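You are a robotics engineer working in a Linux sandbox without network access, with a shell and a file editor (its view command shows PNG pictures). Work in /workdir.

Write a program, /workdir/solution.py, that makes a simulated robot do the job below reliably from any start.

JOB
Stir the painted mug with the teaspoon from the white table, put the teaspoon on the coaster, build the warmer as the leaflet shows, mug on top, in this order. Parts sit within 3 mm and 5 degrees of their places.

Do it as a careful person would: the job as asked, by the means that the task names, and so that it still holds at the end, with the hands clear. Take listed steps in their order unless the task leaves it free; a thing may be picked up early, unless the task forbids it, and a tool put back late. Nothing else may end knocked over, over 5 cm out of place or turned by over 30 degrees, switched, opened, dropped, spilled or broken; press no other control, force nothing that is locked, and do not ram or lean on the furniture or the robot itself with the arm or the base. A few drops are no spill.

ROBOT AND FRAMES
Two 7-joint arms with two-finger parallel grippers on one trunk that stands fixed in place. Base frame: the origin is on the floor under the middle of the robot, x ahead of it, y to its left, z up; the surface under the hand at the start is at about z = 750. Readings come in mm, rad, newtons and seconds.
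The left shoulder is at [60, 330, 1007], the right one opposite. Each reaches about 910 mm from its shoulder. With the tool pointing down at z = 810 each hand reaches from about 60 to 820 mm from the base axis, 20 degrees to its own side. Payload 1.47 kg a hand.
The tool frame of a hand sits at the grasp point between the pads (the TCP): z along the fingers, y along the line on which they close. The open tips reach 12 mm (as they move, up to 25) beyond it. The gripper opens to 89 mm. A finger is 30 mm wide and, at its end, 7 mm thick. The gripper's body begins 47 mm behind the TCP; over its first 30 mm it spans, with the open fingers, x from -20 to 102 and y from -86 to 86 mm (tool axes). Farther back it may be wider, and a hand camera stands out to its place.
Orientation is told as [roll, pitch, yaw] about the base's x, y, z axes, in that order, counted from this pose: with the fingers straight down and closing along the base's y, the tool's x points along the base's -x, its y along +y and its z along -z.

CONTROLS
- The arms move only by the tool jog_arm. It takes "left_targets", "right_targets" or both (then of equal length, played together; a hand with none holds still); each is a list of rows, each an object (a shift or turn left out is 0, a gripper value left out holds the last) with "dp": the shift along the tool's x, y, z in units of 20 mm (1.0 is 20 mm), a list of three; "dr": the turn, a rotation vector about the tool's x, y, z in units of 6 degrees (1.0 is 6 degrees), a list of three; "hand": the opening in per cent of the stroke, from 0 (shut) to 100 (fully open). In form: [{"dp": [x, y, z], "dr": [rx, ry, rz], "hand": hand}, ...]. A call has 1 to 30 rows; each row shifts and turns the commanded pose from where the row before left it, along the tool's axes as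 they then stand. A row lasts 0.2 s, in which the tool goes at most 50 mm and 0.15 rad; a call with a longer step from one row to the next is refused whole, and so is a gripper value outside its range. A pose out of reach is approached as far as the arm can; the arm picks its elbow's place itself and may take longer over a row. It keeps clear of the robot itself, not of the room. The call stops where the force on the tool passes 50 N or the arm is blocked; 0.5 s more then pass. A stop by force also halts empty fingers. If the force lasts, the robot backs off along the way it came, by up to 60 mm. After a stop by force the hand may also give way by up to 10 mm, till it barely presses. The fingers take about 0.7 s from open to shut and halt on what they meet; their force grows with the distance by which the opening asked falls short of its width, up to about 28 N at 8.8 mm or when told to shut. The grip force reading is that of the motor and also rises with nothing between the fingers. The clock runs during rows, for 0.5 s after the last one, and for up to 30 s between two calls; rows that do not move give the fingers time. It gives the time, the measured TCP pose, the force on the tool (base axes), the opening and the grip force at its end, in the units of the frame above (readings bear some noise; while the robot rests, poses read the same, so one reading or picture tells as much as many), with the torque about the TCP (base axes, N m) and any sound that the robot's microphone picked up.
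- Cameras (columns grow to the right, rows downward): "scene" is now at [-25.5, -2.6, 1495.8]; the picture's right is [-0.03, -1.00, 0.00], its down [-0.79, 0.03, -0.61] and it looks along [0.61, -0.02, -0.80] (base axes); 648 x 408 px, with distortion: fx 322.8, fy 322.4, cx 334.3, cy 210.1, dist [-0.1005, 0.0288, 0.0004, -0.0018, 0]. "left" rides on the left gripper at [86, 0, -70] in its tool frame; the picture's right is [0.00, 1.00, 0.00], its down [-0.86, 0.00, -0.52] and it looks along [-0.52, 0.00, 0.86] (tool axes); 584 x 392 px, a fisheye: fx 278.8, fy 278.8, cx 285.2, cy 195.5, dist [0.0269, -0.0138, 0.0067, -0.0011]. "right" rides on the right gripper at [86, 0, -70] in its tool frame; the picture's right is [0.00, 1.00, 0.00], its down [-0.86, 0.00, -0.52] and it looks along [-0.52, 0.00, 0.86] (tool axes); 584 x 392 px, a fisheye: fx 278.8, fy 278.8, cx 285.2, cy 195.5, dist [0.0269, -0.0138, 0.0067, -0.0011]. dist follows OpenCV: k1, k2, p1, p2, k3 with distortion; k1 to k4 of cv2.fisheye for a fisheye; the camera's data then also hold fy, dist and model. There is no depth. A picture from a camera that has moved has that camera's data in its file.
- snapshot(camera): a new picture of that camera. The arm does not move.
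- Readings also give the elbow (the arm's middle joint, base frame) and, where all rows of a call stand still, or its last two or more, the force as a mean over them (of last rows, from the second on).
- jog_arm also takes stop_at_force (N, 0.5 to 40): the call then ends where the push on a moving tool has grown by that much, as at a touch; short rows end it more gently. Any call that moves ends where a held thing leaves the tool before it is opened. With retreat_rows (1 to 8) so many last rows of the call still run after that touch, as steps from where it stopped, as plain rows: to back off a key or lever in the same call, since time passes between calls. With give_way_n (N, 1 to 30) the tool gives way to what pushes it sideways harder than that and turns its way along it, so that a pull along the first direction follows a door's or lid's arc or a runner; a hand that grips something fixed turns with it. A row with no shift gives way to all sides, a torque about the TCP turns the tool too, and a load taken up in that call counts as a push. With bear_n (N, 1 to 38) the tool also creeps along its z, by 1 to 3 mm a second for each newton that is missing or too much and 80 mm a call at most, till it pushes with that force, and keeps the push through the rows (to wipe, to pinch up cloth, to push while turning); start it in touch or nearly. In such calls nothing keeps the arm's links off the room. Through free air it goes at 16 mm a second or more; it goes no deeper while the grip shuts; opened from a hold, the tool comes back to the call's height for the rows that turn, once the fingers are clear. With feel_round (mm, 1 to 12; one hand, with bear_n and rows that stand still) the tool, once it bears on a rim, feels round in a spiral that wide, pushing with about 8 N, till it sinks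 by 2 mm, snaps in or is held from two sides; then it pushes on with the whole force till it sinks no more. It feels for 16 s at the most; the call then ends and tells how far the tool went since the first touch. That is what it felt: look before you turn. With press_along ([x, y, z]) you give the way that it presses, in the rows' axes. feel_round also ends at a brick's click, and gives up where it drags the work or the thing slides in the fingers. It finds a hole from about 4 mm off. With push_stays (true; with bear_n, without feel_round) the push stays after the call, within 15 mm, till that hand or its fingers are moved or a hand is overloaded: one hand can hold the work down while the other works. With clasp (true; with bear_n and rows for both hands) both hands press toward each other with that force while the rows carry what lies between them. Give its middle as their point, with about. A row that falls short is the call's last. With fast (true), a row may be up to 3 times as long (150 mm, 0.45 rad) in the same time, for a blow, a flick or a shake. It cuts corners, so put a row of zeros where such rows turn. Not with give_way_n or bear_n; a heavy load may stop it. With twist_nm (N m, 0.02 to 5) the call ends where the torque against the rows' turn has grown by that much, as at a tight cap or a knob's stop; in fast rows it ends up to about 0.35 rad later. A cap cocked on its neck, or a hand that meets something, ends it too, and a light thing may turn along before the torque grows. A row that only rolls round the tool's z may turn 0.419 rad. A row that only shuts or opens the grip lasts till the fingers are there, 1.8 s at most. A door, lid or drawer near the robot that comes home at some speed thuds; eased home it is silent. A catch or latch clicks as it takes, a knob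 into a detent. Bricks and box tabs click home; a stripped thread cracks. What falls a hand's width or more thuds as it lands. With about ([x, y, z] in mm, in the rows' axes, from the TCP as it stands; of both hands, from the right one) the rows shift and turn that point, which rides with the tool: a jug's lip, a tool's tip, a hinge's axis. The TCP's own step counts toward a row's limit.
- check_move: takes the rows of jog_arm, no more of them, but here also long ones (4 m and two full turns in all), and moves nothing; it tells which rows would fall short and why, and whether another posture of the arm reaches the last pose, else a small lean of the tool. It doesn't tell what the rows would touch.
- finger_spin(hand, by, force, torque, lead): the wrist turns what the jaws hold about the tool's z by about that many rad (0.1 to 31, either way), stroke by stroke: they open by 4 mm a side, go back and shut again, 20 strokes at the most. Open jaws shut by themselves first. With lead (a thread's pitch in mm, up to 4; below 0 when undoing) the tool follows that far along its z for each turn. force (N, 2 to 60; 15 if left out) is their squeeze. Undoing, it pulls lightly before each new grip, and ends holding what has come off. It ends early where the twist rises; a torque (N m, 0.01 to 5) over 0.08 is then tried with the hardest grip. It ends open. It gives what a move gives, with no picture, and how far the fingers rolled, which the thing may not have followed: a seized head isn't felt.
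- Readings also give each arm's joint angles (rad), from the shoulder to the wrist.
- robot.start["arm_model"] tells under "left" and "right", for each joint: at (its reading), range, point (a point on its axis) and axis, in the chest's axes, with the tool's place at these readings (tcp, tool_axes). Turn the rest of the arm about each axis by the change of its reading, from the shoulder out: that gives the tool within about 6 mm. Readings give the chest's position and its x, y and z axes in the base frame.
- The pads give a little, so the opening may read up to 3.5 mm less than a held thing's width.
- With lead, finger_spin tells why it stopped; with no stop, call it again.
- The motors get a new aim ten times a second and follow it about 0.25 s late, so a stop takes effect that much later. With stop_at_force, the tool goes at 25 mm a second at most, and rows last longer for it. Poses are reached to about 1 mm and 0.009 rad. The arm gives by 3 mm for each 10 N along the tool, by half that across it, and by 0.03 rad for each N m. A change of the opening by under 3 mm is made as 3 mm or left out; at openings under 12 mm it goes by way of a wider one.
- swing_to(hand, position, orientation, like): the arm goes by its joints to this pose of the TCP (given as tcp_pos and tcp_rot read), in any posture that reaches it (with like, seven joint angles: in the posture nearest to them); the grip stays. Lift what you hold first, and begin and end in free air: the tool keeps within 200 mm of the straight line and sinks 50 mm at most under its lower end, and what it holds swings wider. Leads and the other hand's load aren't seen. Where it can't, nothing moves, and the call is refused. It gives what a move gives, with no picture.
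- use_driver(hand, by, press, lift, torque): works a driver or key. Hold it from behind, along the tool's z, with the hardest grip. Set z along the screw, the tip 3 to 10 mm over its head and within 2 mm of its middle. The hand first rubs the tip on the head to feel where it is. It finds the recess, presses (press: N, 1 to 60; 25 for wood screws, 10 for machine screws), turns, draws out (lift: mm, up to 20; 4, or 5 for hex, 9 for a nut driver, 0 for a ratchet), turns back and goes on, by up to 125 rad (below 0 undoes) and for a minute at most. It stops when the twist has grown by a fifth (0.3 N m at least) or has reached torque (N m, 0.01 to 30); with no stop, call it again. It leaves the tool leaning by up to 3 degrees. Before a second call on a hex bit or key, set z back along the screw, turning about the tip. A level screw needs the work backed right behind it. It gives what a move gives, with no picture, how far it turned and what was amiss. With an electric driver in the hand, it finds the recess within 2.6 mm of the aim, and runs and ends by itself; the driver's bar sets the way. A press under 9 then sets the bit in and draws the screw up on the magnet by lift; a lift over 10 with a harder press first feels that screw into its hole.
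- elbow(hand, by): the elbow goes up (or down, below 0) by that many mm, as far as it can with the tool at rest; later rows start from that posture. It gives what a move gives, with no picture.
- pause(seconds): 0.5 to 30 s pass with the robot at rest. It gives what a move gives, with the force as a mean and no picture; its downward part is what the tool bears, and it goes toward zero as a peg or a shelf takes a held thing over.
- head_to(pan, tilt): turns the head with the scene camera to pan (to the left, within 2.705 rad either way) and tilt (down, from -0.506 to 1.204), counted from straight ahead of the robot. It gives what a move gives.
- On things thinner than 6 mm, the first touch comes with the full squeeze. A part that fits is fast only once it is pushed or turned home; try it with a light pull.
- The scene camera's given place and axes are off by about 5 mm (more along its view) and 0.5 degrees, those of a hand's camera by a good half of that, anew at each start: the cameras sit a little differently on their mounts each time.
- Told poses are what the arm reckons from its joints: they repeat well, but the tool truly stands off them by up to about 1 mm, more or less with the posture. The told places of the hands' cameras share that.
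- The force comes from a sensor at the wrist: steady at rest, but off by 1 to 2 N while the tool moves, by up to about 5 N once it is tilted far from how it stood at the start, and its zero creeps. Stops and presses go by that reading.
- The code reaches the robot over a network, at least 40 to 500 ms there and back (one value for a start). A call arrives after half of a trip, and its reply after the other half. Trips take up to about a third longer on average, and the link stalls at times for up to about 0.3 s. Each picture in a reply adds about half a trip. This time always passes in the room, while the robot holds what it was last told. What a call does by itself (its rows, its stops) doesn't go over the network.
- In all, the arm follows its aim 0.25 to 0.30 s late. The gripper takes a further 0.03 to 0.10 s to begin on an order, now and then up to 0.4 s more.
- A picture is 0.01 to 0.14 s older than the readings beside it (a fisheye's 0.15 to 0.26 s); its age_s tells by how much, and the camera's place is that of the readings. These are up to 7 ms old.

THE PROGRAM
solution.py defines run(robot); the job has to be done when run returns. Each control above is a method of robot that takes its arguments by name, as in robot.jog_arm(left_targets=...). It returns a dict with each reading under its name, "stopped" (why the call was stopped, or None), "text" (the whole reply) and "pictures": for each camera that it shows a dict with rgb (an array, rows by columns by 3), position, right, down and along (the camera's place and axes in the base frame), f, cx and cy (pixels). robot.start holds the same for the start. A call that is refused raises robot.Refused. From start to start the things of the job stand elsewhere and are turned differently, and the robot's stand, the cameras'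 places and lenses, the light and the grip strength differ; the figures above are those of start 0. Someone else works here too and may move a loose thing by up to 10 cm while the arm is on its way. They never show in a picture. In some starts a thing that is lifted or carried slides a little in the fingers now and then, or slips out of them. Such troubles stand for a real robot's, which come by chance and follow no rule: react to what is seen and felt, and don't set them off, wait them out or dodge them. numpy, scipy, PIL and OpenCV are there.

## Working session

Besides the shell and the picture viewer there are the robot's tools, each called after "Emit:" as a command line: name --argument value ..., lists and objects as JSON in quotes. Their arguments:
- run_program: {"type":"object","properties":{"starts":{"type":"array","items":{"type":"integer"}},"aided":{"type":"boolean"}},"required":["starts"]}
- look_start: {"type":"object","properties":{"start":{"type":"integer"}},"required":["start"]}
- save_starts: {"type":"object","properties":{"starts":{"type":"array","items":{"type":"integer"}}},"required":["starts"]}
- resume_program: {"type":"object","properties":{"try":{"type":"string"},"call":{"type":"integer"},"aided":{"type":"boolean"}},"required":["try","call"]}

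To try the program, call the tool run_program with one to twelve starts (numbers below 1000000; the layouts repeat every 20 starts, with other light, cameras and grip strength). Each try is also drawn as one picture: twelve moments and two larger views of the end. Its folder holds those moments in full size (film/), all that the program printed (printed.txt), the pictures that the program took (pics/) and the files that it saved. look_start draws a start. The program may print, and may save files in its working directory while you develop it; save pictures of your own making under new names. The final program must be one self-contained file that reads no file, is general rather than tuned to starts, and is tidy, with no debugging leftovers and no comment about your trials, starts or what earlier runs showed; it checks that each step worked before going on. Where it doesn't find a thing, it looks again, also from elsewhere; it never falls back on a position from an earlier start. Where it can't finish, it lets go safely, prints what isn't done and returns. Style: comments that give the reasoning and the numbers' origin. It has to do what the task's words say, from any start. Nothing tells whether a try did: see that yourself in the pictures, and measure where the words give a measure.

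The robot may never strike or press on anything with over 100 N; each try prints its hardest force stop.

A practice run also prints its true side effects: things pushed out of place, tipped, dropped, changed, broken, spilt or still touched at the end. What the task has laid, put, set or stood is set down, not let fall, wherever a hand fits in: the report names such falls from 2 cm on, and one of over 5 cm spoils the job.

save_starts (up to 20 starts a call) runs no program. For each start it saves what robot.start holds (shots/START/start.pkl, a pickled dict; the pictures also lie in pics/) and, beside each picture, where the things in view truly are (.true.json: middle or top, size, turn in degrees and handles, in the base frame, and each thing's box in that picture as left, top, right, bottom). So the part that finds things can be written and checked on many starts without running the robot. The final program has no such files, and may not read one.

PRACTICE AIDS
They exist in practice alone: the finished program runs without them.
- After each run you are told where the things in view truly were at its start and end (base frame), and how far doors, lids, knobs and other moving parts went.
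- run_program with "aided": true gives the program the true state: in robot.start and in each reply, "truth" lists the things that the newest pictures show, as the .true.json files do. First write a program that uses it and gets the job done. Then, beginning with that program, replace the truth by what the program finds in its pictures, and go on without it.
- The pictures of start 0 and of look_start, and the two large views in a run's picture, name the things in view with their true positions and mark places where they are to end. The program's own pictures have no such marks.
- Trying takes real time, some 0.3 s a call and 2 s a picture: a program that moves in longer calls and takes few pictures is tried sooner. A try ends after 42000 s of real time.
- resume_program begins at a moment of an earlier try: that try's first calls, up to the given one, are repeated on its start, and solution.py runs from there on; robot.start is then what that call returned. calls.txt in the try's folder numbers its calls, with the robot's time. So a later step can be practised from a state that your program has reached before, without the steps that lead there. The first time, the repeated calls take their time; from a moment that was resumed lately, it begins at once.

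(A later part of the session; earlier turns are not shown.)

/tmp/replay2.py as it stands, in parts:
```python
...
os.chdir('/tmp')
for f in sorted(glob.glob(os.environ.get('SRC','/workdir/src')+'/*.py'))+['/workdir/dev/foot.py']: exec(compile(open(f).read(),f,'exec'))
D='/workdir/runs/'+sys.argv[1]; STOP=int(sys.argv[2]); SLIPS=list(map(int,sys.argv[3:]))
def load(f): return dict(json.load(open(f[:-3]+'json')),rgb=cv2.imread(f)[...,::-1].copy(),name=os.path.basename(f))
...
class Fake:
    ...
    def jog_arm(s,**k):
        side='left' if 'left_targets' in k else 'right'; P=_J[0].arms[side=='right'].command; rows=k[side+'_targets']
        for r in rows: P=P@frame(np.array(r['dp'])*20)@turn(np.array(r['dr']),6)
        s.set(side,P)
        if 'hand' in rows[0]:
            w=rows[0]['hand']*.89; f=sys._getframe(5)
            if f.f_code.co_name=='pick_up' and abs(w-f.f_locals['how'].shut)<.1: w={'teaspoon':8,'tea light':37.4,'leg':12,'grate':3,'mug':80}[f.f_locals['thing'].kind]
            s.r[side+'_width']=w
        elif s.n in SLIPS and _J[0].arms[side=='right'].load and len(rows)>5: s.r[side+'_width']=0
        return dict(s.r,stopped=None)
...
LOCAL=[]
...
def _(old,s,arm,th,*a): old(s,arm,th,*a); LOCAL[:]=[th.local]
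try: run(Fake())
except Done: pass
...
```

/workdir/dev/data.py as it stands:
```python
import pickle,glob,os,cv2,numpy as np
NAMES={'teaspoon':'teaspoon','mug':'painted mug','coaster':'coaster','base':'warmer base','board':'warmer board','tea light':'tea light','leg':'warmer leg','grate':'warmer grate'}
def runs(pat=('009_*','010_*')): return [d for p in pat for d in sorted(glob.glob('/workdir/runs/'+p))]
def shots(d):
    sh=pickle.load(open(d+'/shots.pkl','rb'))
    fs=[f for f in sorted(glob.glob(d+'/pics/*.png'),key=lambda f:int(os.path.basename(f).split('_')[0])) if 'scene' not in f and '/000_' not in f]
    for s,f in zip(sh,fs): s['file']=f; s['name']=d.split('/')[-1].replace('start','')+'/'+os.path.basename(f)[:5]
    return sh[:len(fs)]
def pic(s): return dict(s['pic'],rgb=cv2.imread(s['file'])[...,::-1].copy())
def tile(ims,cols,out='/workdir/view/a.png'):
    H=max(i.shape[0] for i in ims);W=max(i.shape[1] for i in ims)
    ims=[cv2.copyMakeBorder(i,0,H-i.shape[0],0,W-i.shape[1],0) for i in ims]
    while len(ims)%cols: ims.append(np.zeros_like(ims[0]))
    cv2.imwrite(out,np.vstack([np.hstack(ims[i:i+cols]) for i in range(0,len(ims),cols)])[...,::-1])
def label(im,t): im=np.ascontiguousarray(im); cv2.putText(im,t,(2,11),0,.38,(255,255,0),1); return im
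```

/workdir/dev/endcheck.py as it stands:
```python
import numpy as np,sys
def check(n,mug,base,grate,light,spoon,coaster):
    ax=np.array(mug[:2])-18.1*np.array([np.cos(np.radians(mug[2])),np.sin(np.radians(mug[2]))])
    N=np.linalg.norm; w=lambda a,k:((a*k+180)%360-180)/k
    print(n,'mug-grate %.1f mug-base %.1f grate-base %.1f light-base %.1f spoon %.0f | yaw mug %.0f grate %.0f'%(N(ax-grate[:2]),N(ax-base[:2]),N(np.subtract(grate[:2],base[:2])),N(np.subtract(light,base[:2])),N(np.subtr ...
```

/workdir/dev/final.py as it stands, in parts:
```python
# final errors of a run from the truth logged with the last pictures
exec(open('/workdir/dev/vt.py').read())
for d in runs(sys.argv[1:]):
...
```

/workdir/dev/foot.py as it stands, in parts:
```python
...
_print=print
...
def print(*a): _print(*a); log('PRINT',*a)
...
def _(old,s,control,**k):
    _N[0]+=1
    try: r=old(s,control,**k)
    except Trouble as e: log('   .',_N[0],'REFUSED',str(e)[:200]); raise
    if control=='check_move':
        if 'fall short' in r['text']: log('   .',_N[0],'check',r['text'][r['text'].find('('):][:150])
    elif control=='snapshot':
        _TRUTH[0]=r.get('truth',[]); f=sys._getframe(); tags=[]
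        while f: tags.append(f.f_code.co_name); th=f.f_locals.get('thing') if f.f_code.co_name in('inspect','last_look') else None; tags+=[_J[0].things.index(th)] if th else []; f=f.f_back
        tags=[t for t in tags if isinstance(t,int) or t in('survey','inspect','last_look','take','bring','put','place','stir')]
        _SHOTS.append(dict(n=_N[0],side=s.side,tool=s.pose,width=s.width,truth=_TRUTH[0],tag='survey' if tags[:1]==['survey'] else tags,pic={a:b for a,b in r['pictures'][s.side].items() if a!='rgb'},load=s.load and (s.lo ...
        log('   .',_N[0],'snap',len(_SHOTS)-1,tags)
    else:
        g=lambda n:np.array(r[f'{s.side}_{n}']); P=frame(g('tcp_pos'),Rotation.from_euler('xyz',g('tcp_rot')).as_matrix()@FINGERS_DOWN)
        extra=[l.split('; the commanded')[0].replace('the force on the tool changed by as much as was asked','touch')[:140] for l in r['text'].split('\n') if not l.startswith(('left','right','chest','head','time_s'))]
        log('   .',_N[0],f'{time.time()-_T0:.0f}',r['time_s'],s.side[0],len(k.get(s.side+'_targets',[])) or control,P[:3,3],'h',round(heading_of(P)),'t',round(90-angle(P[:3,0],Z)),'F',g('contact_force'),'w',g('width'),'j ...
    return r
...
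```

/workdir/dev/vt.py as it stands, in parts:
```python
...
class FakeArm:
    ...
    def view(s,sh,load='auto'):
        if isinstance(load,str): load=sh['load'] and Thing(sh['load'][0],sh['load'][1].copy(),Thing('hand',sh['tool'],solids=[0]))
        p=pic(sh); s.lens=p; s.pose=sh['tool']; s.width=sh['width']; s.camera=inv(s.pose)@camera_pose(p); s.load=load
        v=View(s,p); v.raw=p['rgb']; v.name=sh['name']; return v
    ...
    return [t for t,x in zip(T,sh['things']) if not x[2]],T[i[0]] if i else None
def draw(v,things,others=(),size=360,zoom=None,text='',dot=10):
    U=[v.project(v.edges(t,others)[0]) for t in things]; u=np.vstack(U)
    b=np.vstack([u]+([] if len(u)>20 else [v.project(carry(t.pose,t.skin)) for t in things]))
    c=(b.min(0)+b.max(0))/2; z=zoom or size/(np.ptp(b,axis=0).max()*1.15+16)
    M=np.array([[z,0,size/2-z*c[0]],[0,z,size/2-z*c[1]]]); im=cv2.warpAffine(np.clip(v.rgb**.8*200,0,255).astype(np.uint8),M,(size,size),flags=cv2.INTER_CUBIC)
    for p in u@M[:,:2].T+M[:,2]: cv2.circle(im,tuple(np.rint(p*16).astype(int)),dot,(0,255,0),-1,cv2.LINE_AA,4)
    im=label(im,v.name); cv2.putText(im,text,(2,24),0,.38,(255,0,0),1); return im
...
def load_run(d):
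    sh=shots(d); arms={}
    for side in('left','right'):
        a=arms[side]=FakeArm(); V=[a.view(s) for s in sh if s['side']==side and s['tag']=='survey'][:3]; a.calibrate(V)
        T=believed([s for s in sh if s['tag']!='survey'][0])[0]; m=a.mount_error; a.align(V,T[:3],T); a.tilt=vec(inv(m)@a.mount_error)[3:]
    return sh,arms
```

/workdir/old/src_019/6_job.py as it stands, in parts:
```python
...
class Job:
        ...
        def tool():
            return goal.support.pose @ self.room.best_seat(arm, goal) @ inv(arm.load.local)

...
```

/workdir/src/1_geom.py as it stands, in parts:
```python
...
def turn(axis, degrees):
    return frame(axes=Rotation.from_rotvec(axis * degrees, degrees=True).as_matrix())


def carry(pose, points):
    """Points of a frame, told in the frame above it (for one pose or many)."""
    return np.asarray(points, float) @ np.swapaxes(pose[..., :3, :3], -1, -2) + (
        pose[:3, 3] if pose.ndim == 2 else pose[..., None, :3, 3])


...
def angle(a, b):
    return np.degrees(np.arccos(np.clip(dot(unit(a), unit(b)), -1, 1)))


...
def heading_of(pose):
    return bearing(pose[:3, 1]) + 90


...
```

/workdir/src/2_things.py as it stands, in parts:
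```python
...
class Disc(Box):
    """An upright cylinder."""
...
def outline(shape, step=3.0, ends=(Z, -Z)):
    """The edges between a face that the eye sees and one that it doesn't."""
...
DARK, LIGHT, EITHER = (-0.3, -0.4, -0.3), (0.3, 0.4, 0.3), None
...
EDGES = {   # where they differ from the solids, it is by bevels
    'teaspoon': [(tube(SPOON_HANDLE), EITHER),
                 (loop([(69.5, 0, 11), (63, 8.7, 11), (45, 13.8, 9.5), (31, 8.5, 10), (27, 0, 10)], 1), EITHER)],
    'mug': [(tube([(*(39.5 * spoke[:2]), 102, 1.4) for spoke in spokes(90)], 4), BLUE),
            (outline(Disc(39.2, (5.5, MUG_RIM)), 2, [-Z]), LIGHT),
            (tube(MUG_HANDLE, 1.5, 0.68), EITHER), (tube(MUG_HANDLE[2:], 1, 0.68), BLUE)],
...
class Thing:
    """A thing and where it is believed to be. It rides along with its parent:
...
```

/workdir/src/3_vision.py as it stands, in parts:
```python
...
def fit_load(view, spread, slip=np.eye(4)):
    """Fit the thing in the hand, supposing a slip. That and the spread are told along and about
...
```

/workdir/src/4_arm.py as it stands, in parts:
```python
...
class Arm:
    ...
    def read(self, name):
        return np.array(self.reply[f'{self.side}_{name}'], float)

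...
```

View /workdir/view/a.png

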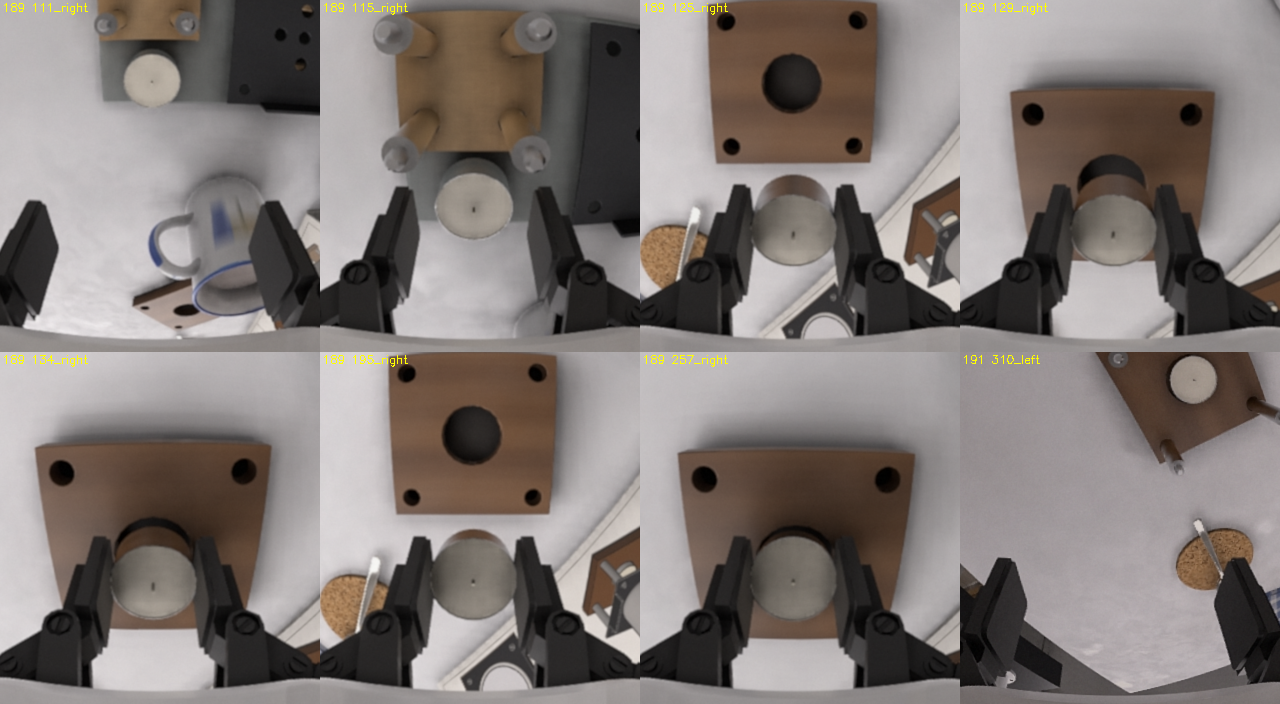

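```bash
cd /workdir && cat > /tmp/then.py <<'E'
sys.path.insert(0,'/workdir/dev')
from data import tile,label
src=open('/workdir/dev/vt.py').read(); exec(src[src.index('def draw'):src.index('def vec')])
J=_J[0]; ims=[]
for v in VIEWS[-2:]:
    L=Thing('tea light',v.tool@LOCAL[0]); v.load=L; ims.append(draw(v,[L],[],size=330))
    L=Thing('tea light',v.tool@LOCAL[0],edges=[(outline(Disc(19,(0,21))),EITHER)]); v.load=L; ims[-1]=draw(v,[L],[],size=330)
for n in('307_left','327_left'): ims.append(label(cv2.resize(cv2.imread(f'/workdir/runs/029_start191/pics/{n}.png')[...,::-1],(492,330))[:,81:411].copy(),'191 '+n))
tile(ims,4)
E
sed 's/^try: run(Fake())/LOCAL=[]\n@_wrap(Job,"pick_up")\ndef _(old,s,arm,th,*a): old(s,arm,th,*a); LOCAL[:]=[th.local]\ntry: run(Fake())/' dev/replay.py > /tmp/replay2.py; THEN=/tmp/then.py timeout 500 python3 /tmp/replay2.py 029_start189 20 | tail -3; grep -v "^   \." /tmp/log.txt | tail -22 | cut -c1-150
```

```text
the fingers missed the teaspoon; trying again
LOC tea light 6 views 1 guesses first 0.00 best 0.90 share 1.00 [515.7  70.4 758.9] moved 5568.1 1.9  0.1s
LOC teaspoon 6 views 18 guesses first 0.00 best 0.78 share 0.57 [ 404.6 -200.4  749.3] moved 5460.0 103.3  2.2s
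LOC mug 6 views 0 guesses first 0.66 best 0.66 share 1.00 [585.1 -64.7 750.7] moved 1.1 0.1  0.2s
LOC base 6 views 0 guesses first 0.96 best 0.96 share 1.00 [ 562.2 -253.2  751. ] moved 1.8 0.2  0.3s
LOC coaster 6 views 0 guesses first 0.96 best 0.96 share 0.50 [ 578.9 -456.7  750.8] moved 2.3 0.0  0.1s
LOC board 6 views 0 guesses first 0.83 best 0.83 share 0.53 [580.4 106.  750.9] moved 0.8 0.1  0.2s
LOC tea light 6 views 0 guesses first 0.94 best 0.94 share 1.00 [514.8  69.9 759.4] moved 1.1 0.0  0.1s
LOC teaspoon 6 views 0 guesses first 0.78 best 0.78 share 0.58 [ 403.6 -201.   749.2] moved 1.2 0.2  0.1s
PLAN teaspoon mug right 103 24 0.1s
FILE 033_right.png
LOC teaspoon 1 views 18 guesses first 0.61 best 0.62 share 1.00 [ 403.2 -201.6  750.2] moved 1.2 0.7  0.5s
FILE 038_right.png
LOC teaspoon 1 views 0 guesses first 0.67 best 0.67 share 1.00 [ 403.1 -201.5  750.3] moved 0.2 0.7  0.0s
PRINT the fingers missed the teaspoon; trying again
FILE 053_right.png
FILE 057_right.png
FILE 060_right.png
LOC teaspoon 3 views 92 guesses first 0.00 best 0.56 share 1.00 [223.4 -82.  778.2] moved 217.8 176.2  3.9s
PLAN teaspoon where it is free table None
PLAN teaspoon where it is free table left 257 0 10.8s
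FILE 064_right.png
DIVERGEDTraceback (most recent call last):
  File "/tmp/replay2.py", line 42, in <module>
    if os.environ.get('THEN'): exec(open(os.environ['THEN']).read())
                               ~~~~^^^^^^^^^^^^^^^^^^^^^^^^^^^^^^^^^
  File "<string>", line 6, in <module>
IndexError: list index out of range
```

View /workdir/view/a.png

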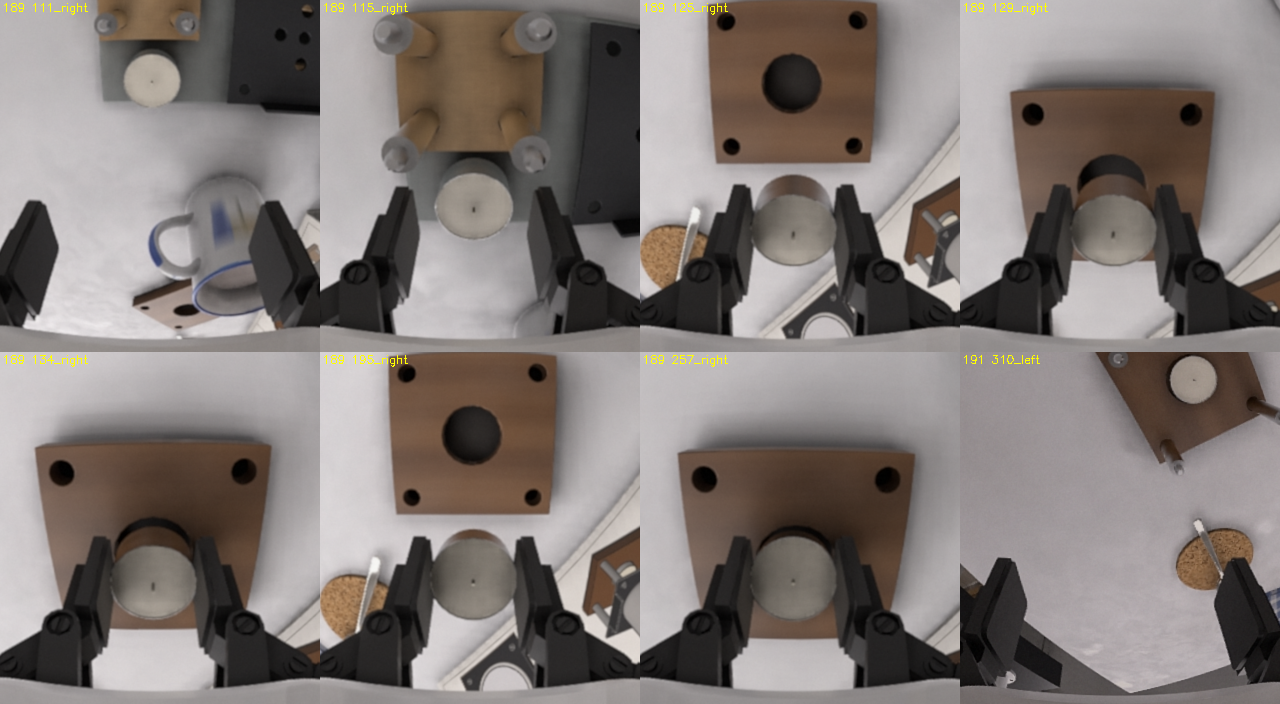

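```bash
cd /workdir && python3 - <<'E'
p='dev/replay.py'; s=open(p).read()
s=s.replace("f=sys._getframe(5)\n","f=sys._getframe()\n            while f.f_back and f.f_code.co_name!='pick_up': f=f.f_back\n"); open(p,'w').write(s)
E
sed 's/^try: run(Fake())/LOCAL=[]\n@_wrap(Job,"pick_up")\ndef _(old,s,arm,th,*a): old(s,arm,th,*a); LOCAL[:]=[th.local]\ntry: run(Fake())/' dev/replay.py > /tmp/replay2.py; THEN=/tmp/then.py timeout 500 python3 /tmp/replay2.py 029_start189 20 | tail -3; grep -v "^   \." /tmp/log.txt | sed -n '/FILE 053/,$p' | cut -c1-130
```

```text
the mug seems to have been moved; trying again
the tea light seems to have been moved; trying again
FILE 053_right.png
held teaspoon 
LOC mug 1 views 24 guesses first 0.88 best 0.91 share 0.97 [584.9 -63.7 750.9] moved 1.0 0.0  0.8s
FILE 057_right.png
LOC mug 1 views 0 guesses first 0.54 best 0.54 share 0.51 [584.  -62.  751.3] moved 2.1 10.0  0.0s
PRINT the mug seems to have been moved; trying again
FILE 060_right.png
held teaspoon 
LOC mug 1 views 24 guesses first 0.89 best 0.91 share 1.00 [584.9 -63.4 750.9] moved 0.3 0.0  0.8s
FILE 064_right.png
LOC mug 1 views 0 guesses first 0.54 best 0.54 share 0.52 [584.4 -61.8 751.3] moved 1.7 10.2  0.0s
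FILE 086_right.png
held teaspoon 
LOC mug 1 views 24 guesses first 0.88 best 0.92 share 1.00 [584.9 -63.6 750.9] moved 0.2 0.1  0.8s
EVEN True 45
FILE 090_right.png
held teaspoon 
LOC coaster 1 views 1 guesses first 0.99 best 0.99 share 1.00 [ 579.5 -455.   750.5] moved 1.8 0.0  0.1s
FILE 093_right.png
LOC coaster 1 views 0 guesses first 0.98 best 0.98 share 0.66 [ 579.3 -455.   750.8] moved 0.4 0.0  0.0s
held teaspoon 
aim 0.70 [-5.3 -0.2 -3.2] 7.7
DOWN teaspoon [ 0.  -0.   5.6]
PUT teaspoon 1
FILE 104_right.png
LOC coaster 1 views 1 guesses first 0.98 best 0.98 share 0.87 [ 579.5 -454.5  750.4] moved 0.7 0.0  0.0s
LOC teaspoon 1 views 0 guesses first 0.76 best 0.76 share 1.00 [ 575.9 -445.   756.9] moved 4.2 3.3  0.0s
PLAN tea light base right 90 12 0.1s
FILE 111_right.png
LOC tea light 1 views 1 guesses first 0.94 best 0.95 share 1.00 [513.6  70.2 759.4] moved 1.3 0.0  0.0s
FILE 115_right.png
MISS tea light 1 views 0 guesses first 0.59 best 0.59 share 1.00 [513.6  70.2 758.9] moved 0.0 0.0  0.0s
PRINT the tea light seems to have been moved; trying again
PLAN tea light base right 90 12 0.1s
FILE 125_right.png
MISS tea light 1 views 0 guesses first 0.00 best 0.00 share 0.00 [513.6  70.2 758.9] moved 0.0 0.0  0.0s
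FILE 129_right.png
MISS tea light 2 views 0 guesses first 0.00 best 0.00 share 0.00 [513.6  70.2 758.9] moved 0.0 0.0  0.0s
```

```bash
cd /workdir && sed -i "s/^LOCAL=\[\]/LOCAL=[]; LOOKS['tea light']=LOOKS['tea light']._replace(least=.55)/" /tmp/replay2.py; sed -i 's/^for v in VIEWS\[-2:\]:/for v in VIEWS[-2:]:/' /tmp/then.py; THEN=/tmp/then.py timeout 500 python3 /tmp/replay2.py 029_start189 20 | tail -3; grep -v "^   \." /tmp/log.txt | sed -n '/FILE 111/,$p' | cut -c1-130
```

```text
the mug seems to have been moved; trying again
FILE 111_right.png
LOC tea light 1 views 1 guesses first 0.94 best 0.95 share 1.00 [513.6  70.2 759.4] moved 1.3 0.0  0.0s
FILE 115_right.png
LOC tea light 1 views 0 guesses first 0.59 best 0.59 share 1.00 [513.3  70.2 758.9] moved 0.3 0.0  0.0s
FILE 125_right.png
held tea light 
LOC base 1 views 1 guesses first 0.97 best 0.97 share 1.00 [ 562.4 -253.8  750.4] moved 0.8 0.1  0.1s
FILE 129_right.png
LOC base 1 views 0 guesses first 0.93 best 0.93 share 0.57 [ 562.6 -253.6  750.2] moved 0.3 0.1  0.0s
held tea light 
aim 0.82 [ 0.3 -0.1 -0.1] 2.0
DOWN tea light [-0.   0.   8.2]
PUT tea light 1
```

View /workdir/view/a.png

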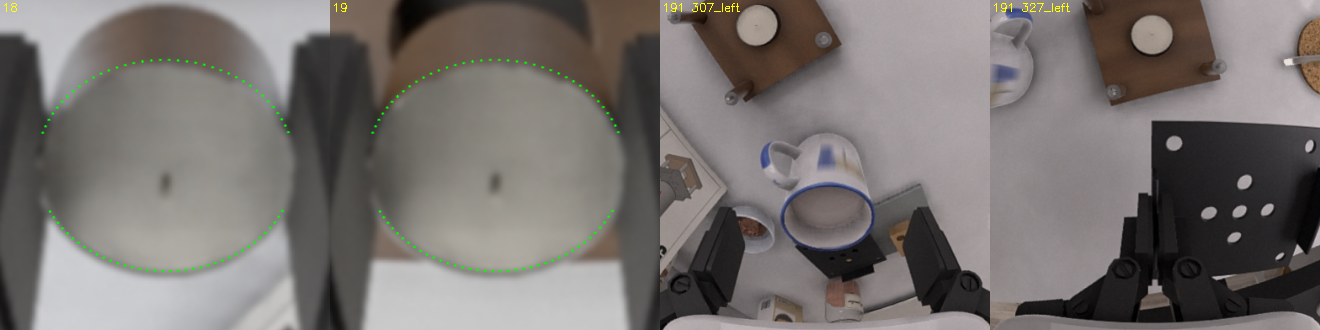

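```bash
cd /workdir; cat > /tmp/t3.py <<'E'
exec(open('/workdir/dev/vt.py').read())
E0=EDGES['tea light']; FOOT=[(outline(Disc(19,(0,21)),1.2,[-Z]),EITHER)]
for d in runs(['021_*','022_*']):
    sh,arms=load_run(d); S=[s for s in sh if s['load'] and s['load'][0]=='tea light']; o=d[-3:]
    for s in S[:4]:
        v=arms[s['side']].view(s); t=[x for x in s['truth'] if x['name']=='tea light']; EDGES['tea light']=E0+FOOT
        sc,P=max((fit_load(v,(1,.4,1,1,2,0),turn(Y,a)) for a in range(-16,17,4)),key=lambda r:r[0])
        foot=carry(turn(Z,-heading_of(v.tool)),P[:3,3]-v.load.place)
        o+=' | %.2f tilt %2.0f/%s foot %4.1f'%(sc,angle(P[:3,2],Z),t[0]['tilt'] if t else '?',foot[0])
    print(o,'n',len(S)-1)
E
cat >> /tmp/then.py <<'E'
EDGES['tea light']=EDGES['tea light']+[(outline(Disc(19,(0,21)),1.2,[-Z]),EITHER)]; ims=[]
for v in VIEWS[-2:]:
    L=Thing('tea light',v.tool@LOCAL[0]); v.load=L; ims.append(draw(v,[L],[],size=330))
    sc,P=max((fit_load(v,(1,.4,1,1,2,0),turn(Y,a)) for a in range(-16,17,4)),key=lambda r:r[0]); _print('189',sc,angle(P[:3,2],Z),carry(turn(Z,-heading_of(v.tool)),P[:3,3]-L.place)); L.pose=P; ims.append(draw(v,[L],[],size=330))
tile(ims,4)
E
export OMP_NUM_THREADS=1; (THEN=/tmp/then.py timeout 500 python3 /tmp/replay2.py 029_start189 20 | tail -2 > /tmp/rp.txt &); timeout 560 python3 /tmp/t3.py; cat /tmp/rp.txt
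```

```text
127 | 0.47 tilt  2/14 foot  3.0 | 0.79 tilt  2/3 foot  0.5 n 1
128 | 0.87 tilt  1/3 foot -1.8 | 0.94 tilt  2/3 foot -1.8 n 1
129 | 0.79 tilt  1/3 foot -2.2 | 0.87 tilt  1/3 foot -2.0 n 1
130 | 0.85 tilt  5/3 foot -0.4 | 0.87 tilt  3/3 foot -0.2 | 0.89 tilt  3/3 foot  0.4 n 2
131 | 0.58 tilt 20/14 foot -1.5 | 0.68 tilt  1/2 foot -1.0 n 1
132 | 0.61 tilt  1/4 foot -1.6 | 0.76 tilt  1/4 foot -1.6 n 1
133 | 0.76 tilt  2/4 foot -1.4 | 0.80 tilt  2/4 foot -0.8 n 1
134 | 0.54 tilt  1/3 foot -1.3 | 0.84 tilt  2/3 foot -1.0 n 1
135 | 0.79 tilt  2/2 foot -0.7 | 0.79 tilt  2/2 foot -0.8 | 0.93 tilt  2/3 foot  0.5 n 2
136 | 0.69 tilt  3/4 foot -2.7 | 0.93 tilt  4/4 foot -2.6 n 1
137 | 0.70 tilt 10/10 foot  0.2 | 0.91 tilt  2/2 foot  0.5 n 1
138 | 0.81 tilt  1/3 foot -2.4 | 0.84 tilt  4/3 foot -2.0 n 1
139 | 0.92 tilt  4/3 foot -1.4 | 0.95 tilt  4/3 foot -1.7 | 0.97 tilt  2/4 foot -1.7 n 2
140 | 0.58 tilt  3/3 foot  0.3 | 0.89 tilt  1/3 foot -0.5 n 1
141 | 0.65 tilt 36/11 foot -8.0 | 0.96 tilt  2/2 foot  1.2 | 0.97 tilt  2/2 foot  1.0 n 2
142 | 0.53 tilt  4/1 foot  1.1 | 0.82 tilt  2/1 foot -0.8 | 0.75 tilt 10/11 foot -1.7 | 0.88 tilt 10/11 foot -3.2 n 4
143 | 0.79 tilt 12/15 foot -2.4 | 0.84 tilt  2/3 foot -1.8 n 1
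144 | 0.79 tilt  2/3 foot -2.7 | 0.84 tilt  2/3 foot -2.1 n 1
145 | 0.88 tilt  3/4 foot -1.7 | 0.94 tilt  3/4 foot -1.6 n 1
146 | 0.44 tilt  8/13 foot -0.9 | 0.77 tilt  2/2 foot -0.8 n 1
147 | 0.45 tilt 10/16 foot -1.4 | 0.77 tilt  6/4 foot  2.3 | 0.86 tilt  5/6 foot  2.5 | 0.85 tilt  3/5 foot -0.6 n 4
148 | 0.85 tilt  1/3 foot -0.3 | 0.88 tilt  1/3 foot  1.3 n 1
149 | 0.66 tilt  2/4 foot -3.5 | 0.75 tilt  2/4 foot -2.9 | 0.80 tilt  3/5 foot -2.8 | 0.83 tilt  4/5 foot -3.2 n 8
150 | 0.85 tilt  0/3 foot -1.7 | 0.85 tilt  3/3 foot -1.6 n 1
```

View /workdir/view/a.png

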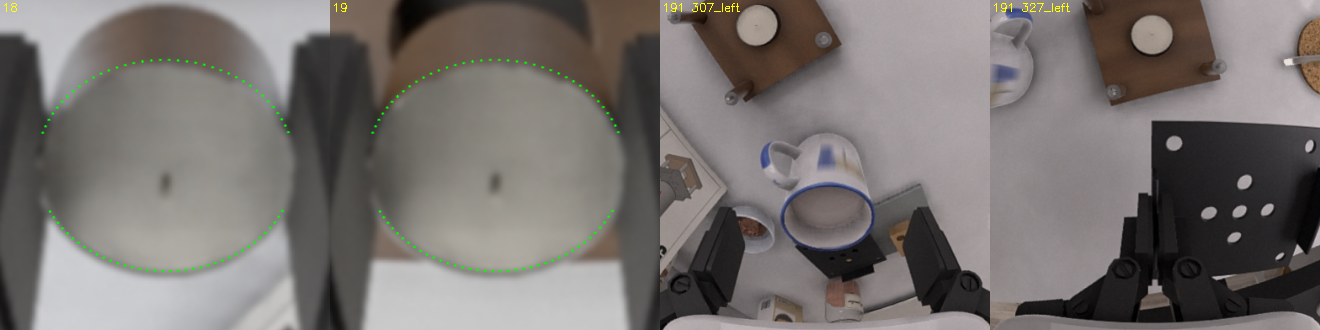

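```bash
while pgrep -f replay2.py >/dev/null; do sleep 3; done; cat /tmp/rp.txt
```

```text
189 0.7344638430449255 1.4158565714489022 [-1.  -0.1 -1.4]
189 0.8114761927795144 1.4065812630888006 [-0.6 -0.1 -0.9]
```

View /workdir/view/a.png

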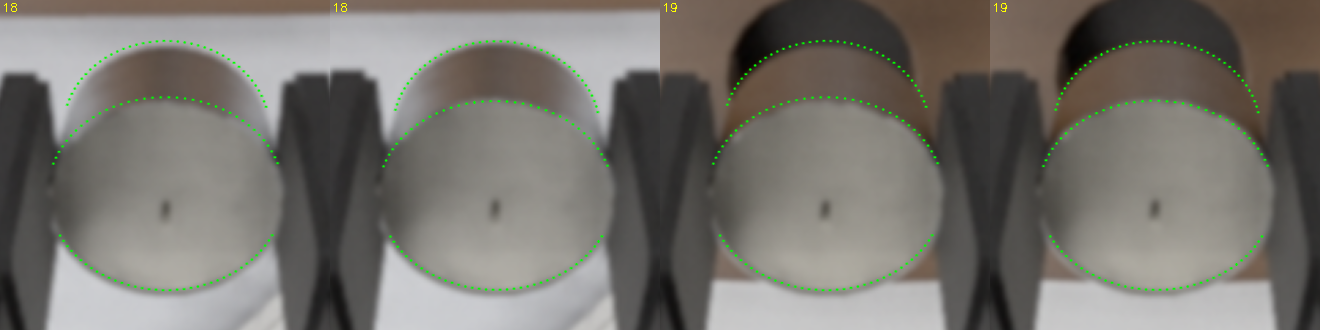

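```bash
cd /workdir && md5sum solution.py && cmp solution.py <(cat old/src_029/*.py)
```

```text
2c56504d2d748f33c1dc5e32174e4be5  solution.py
```

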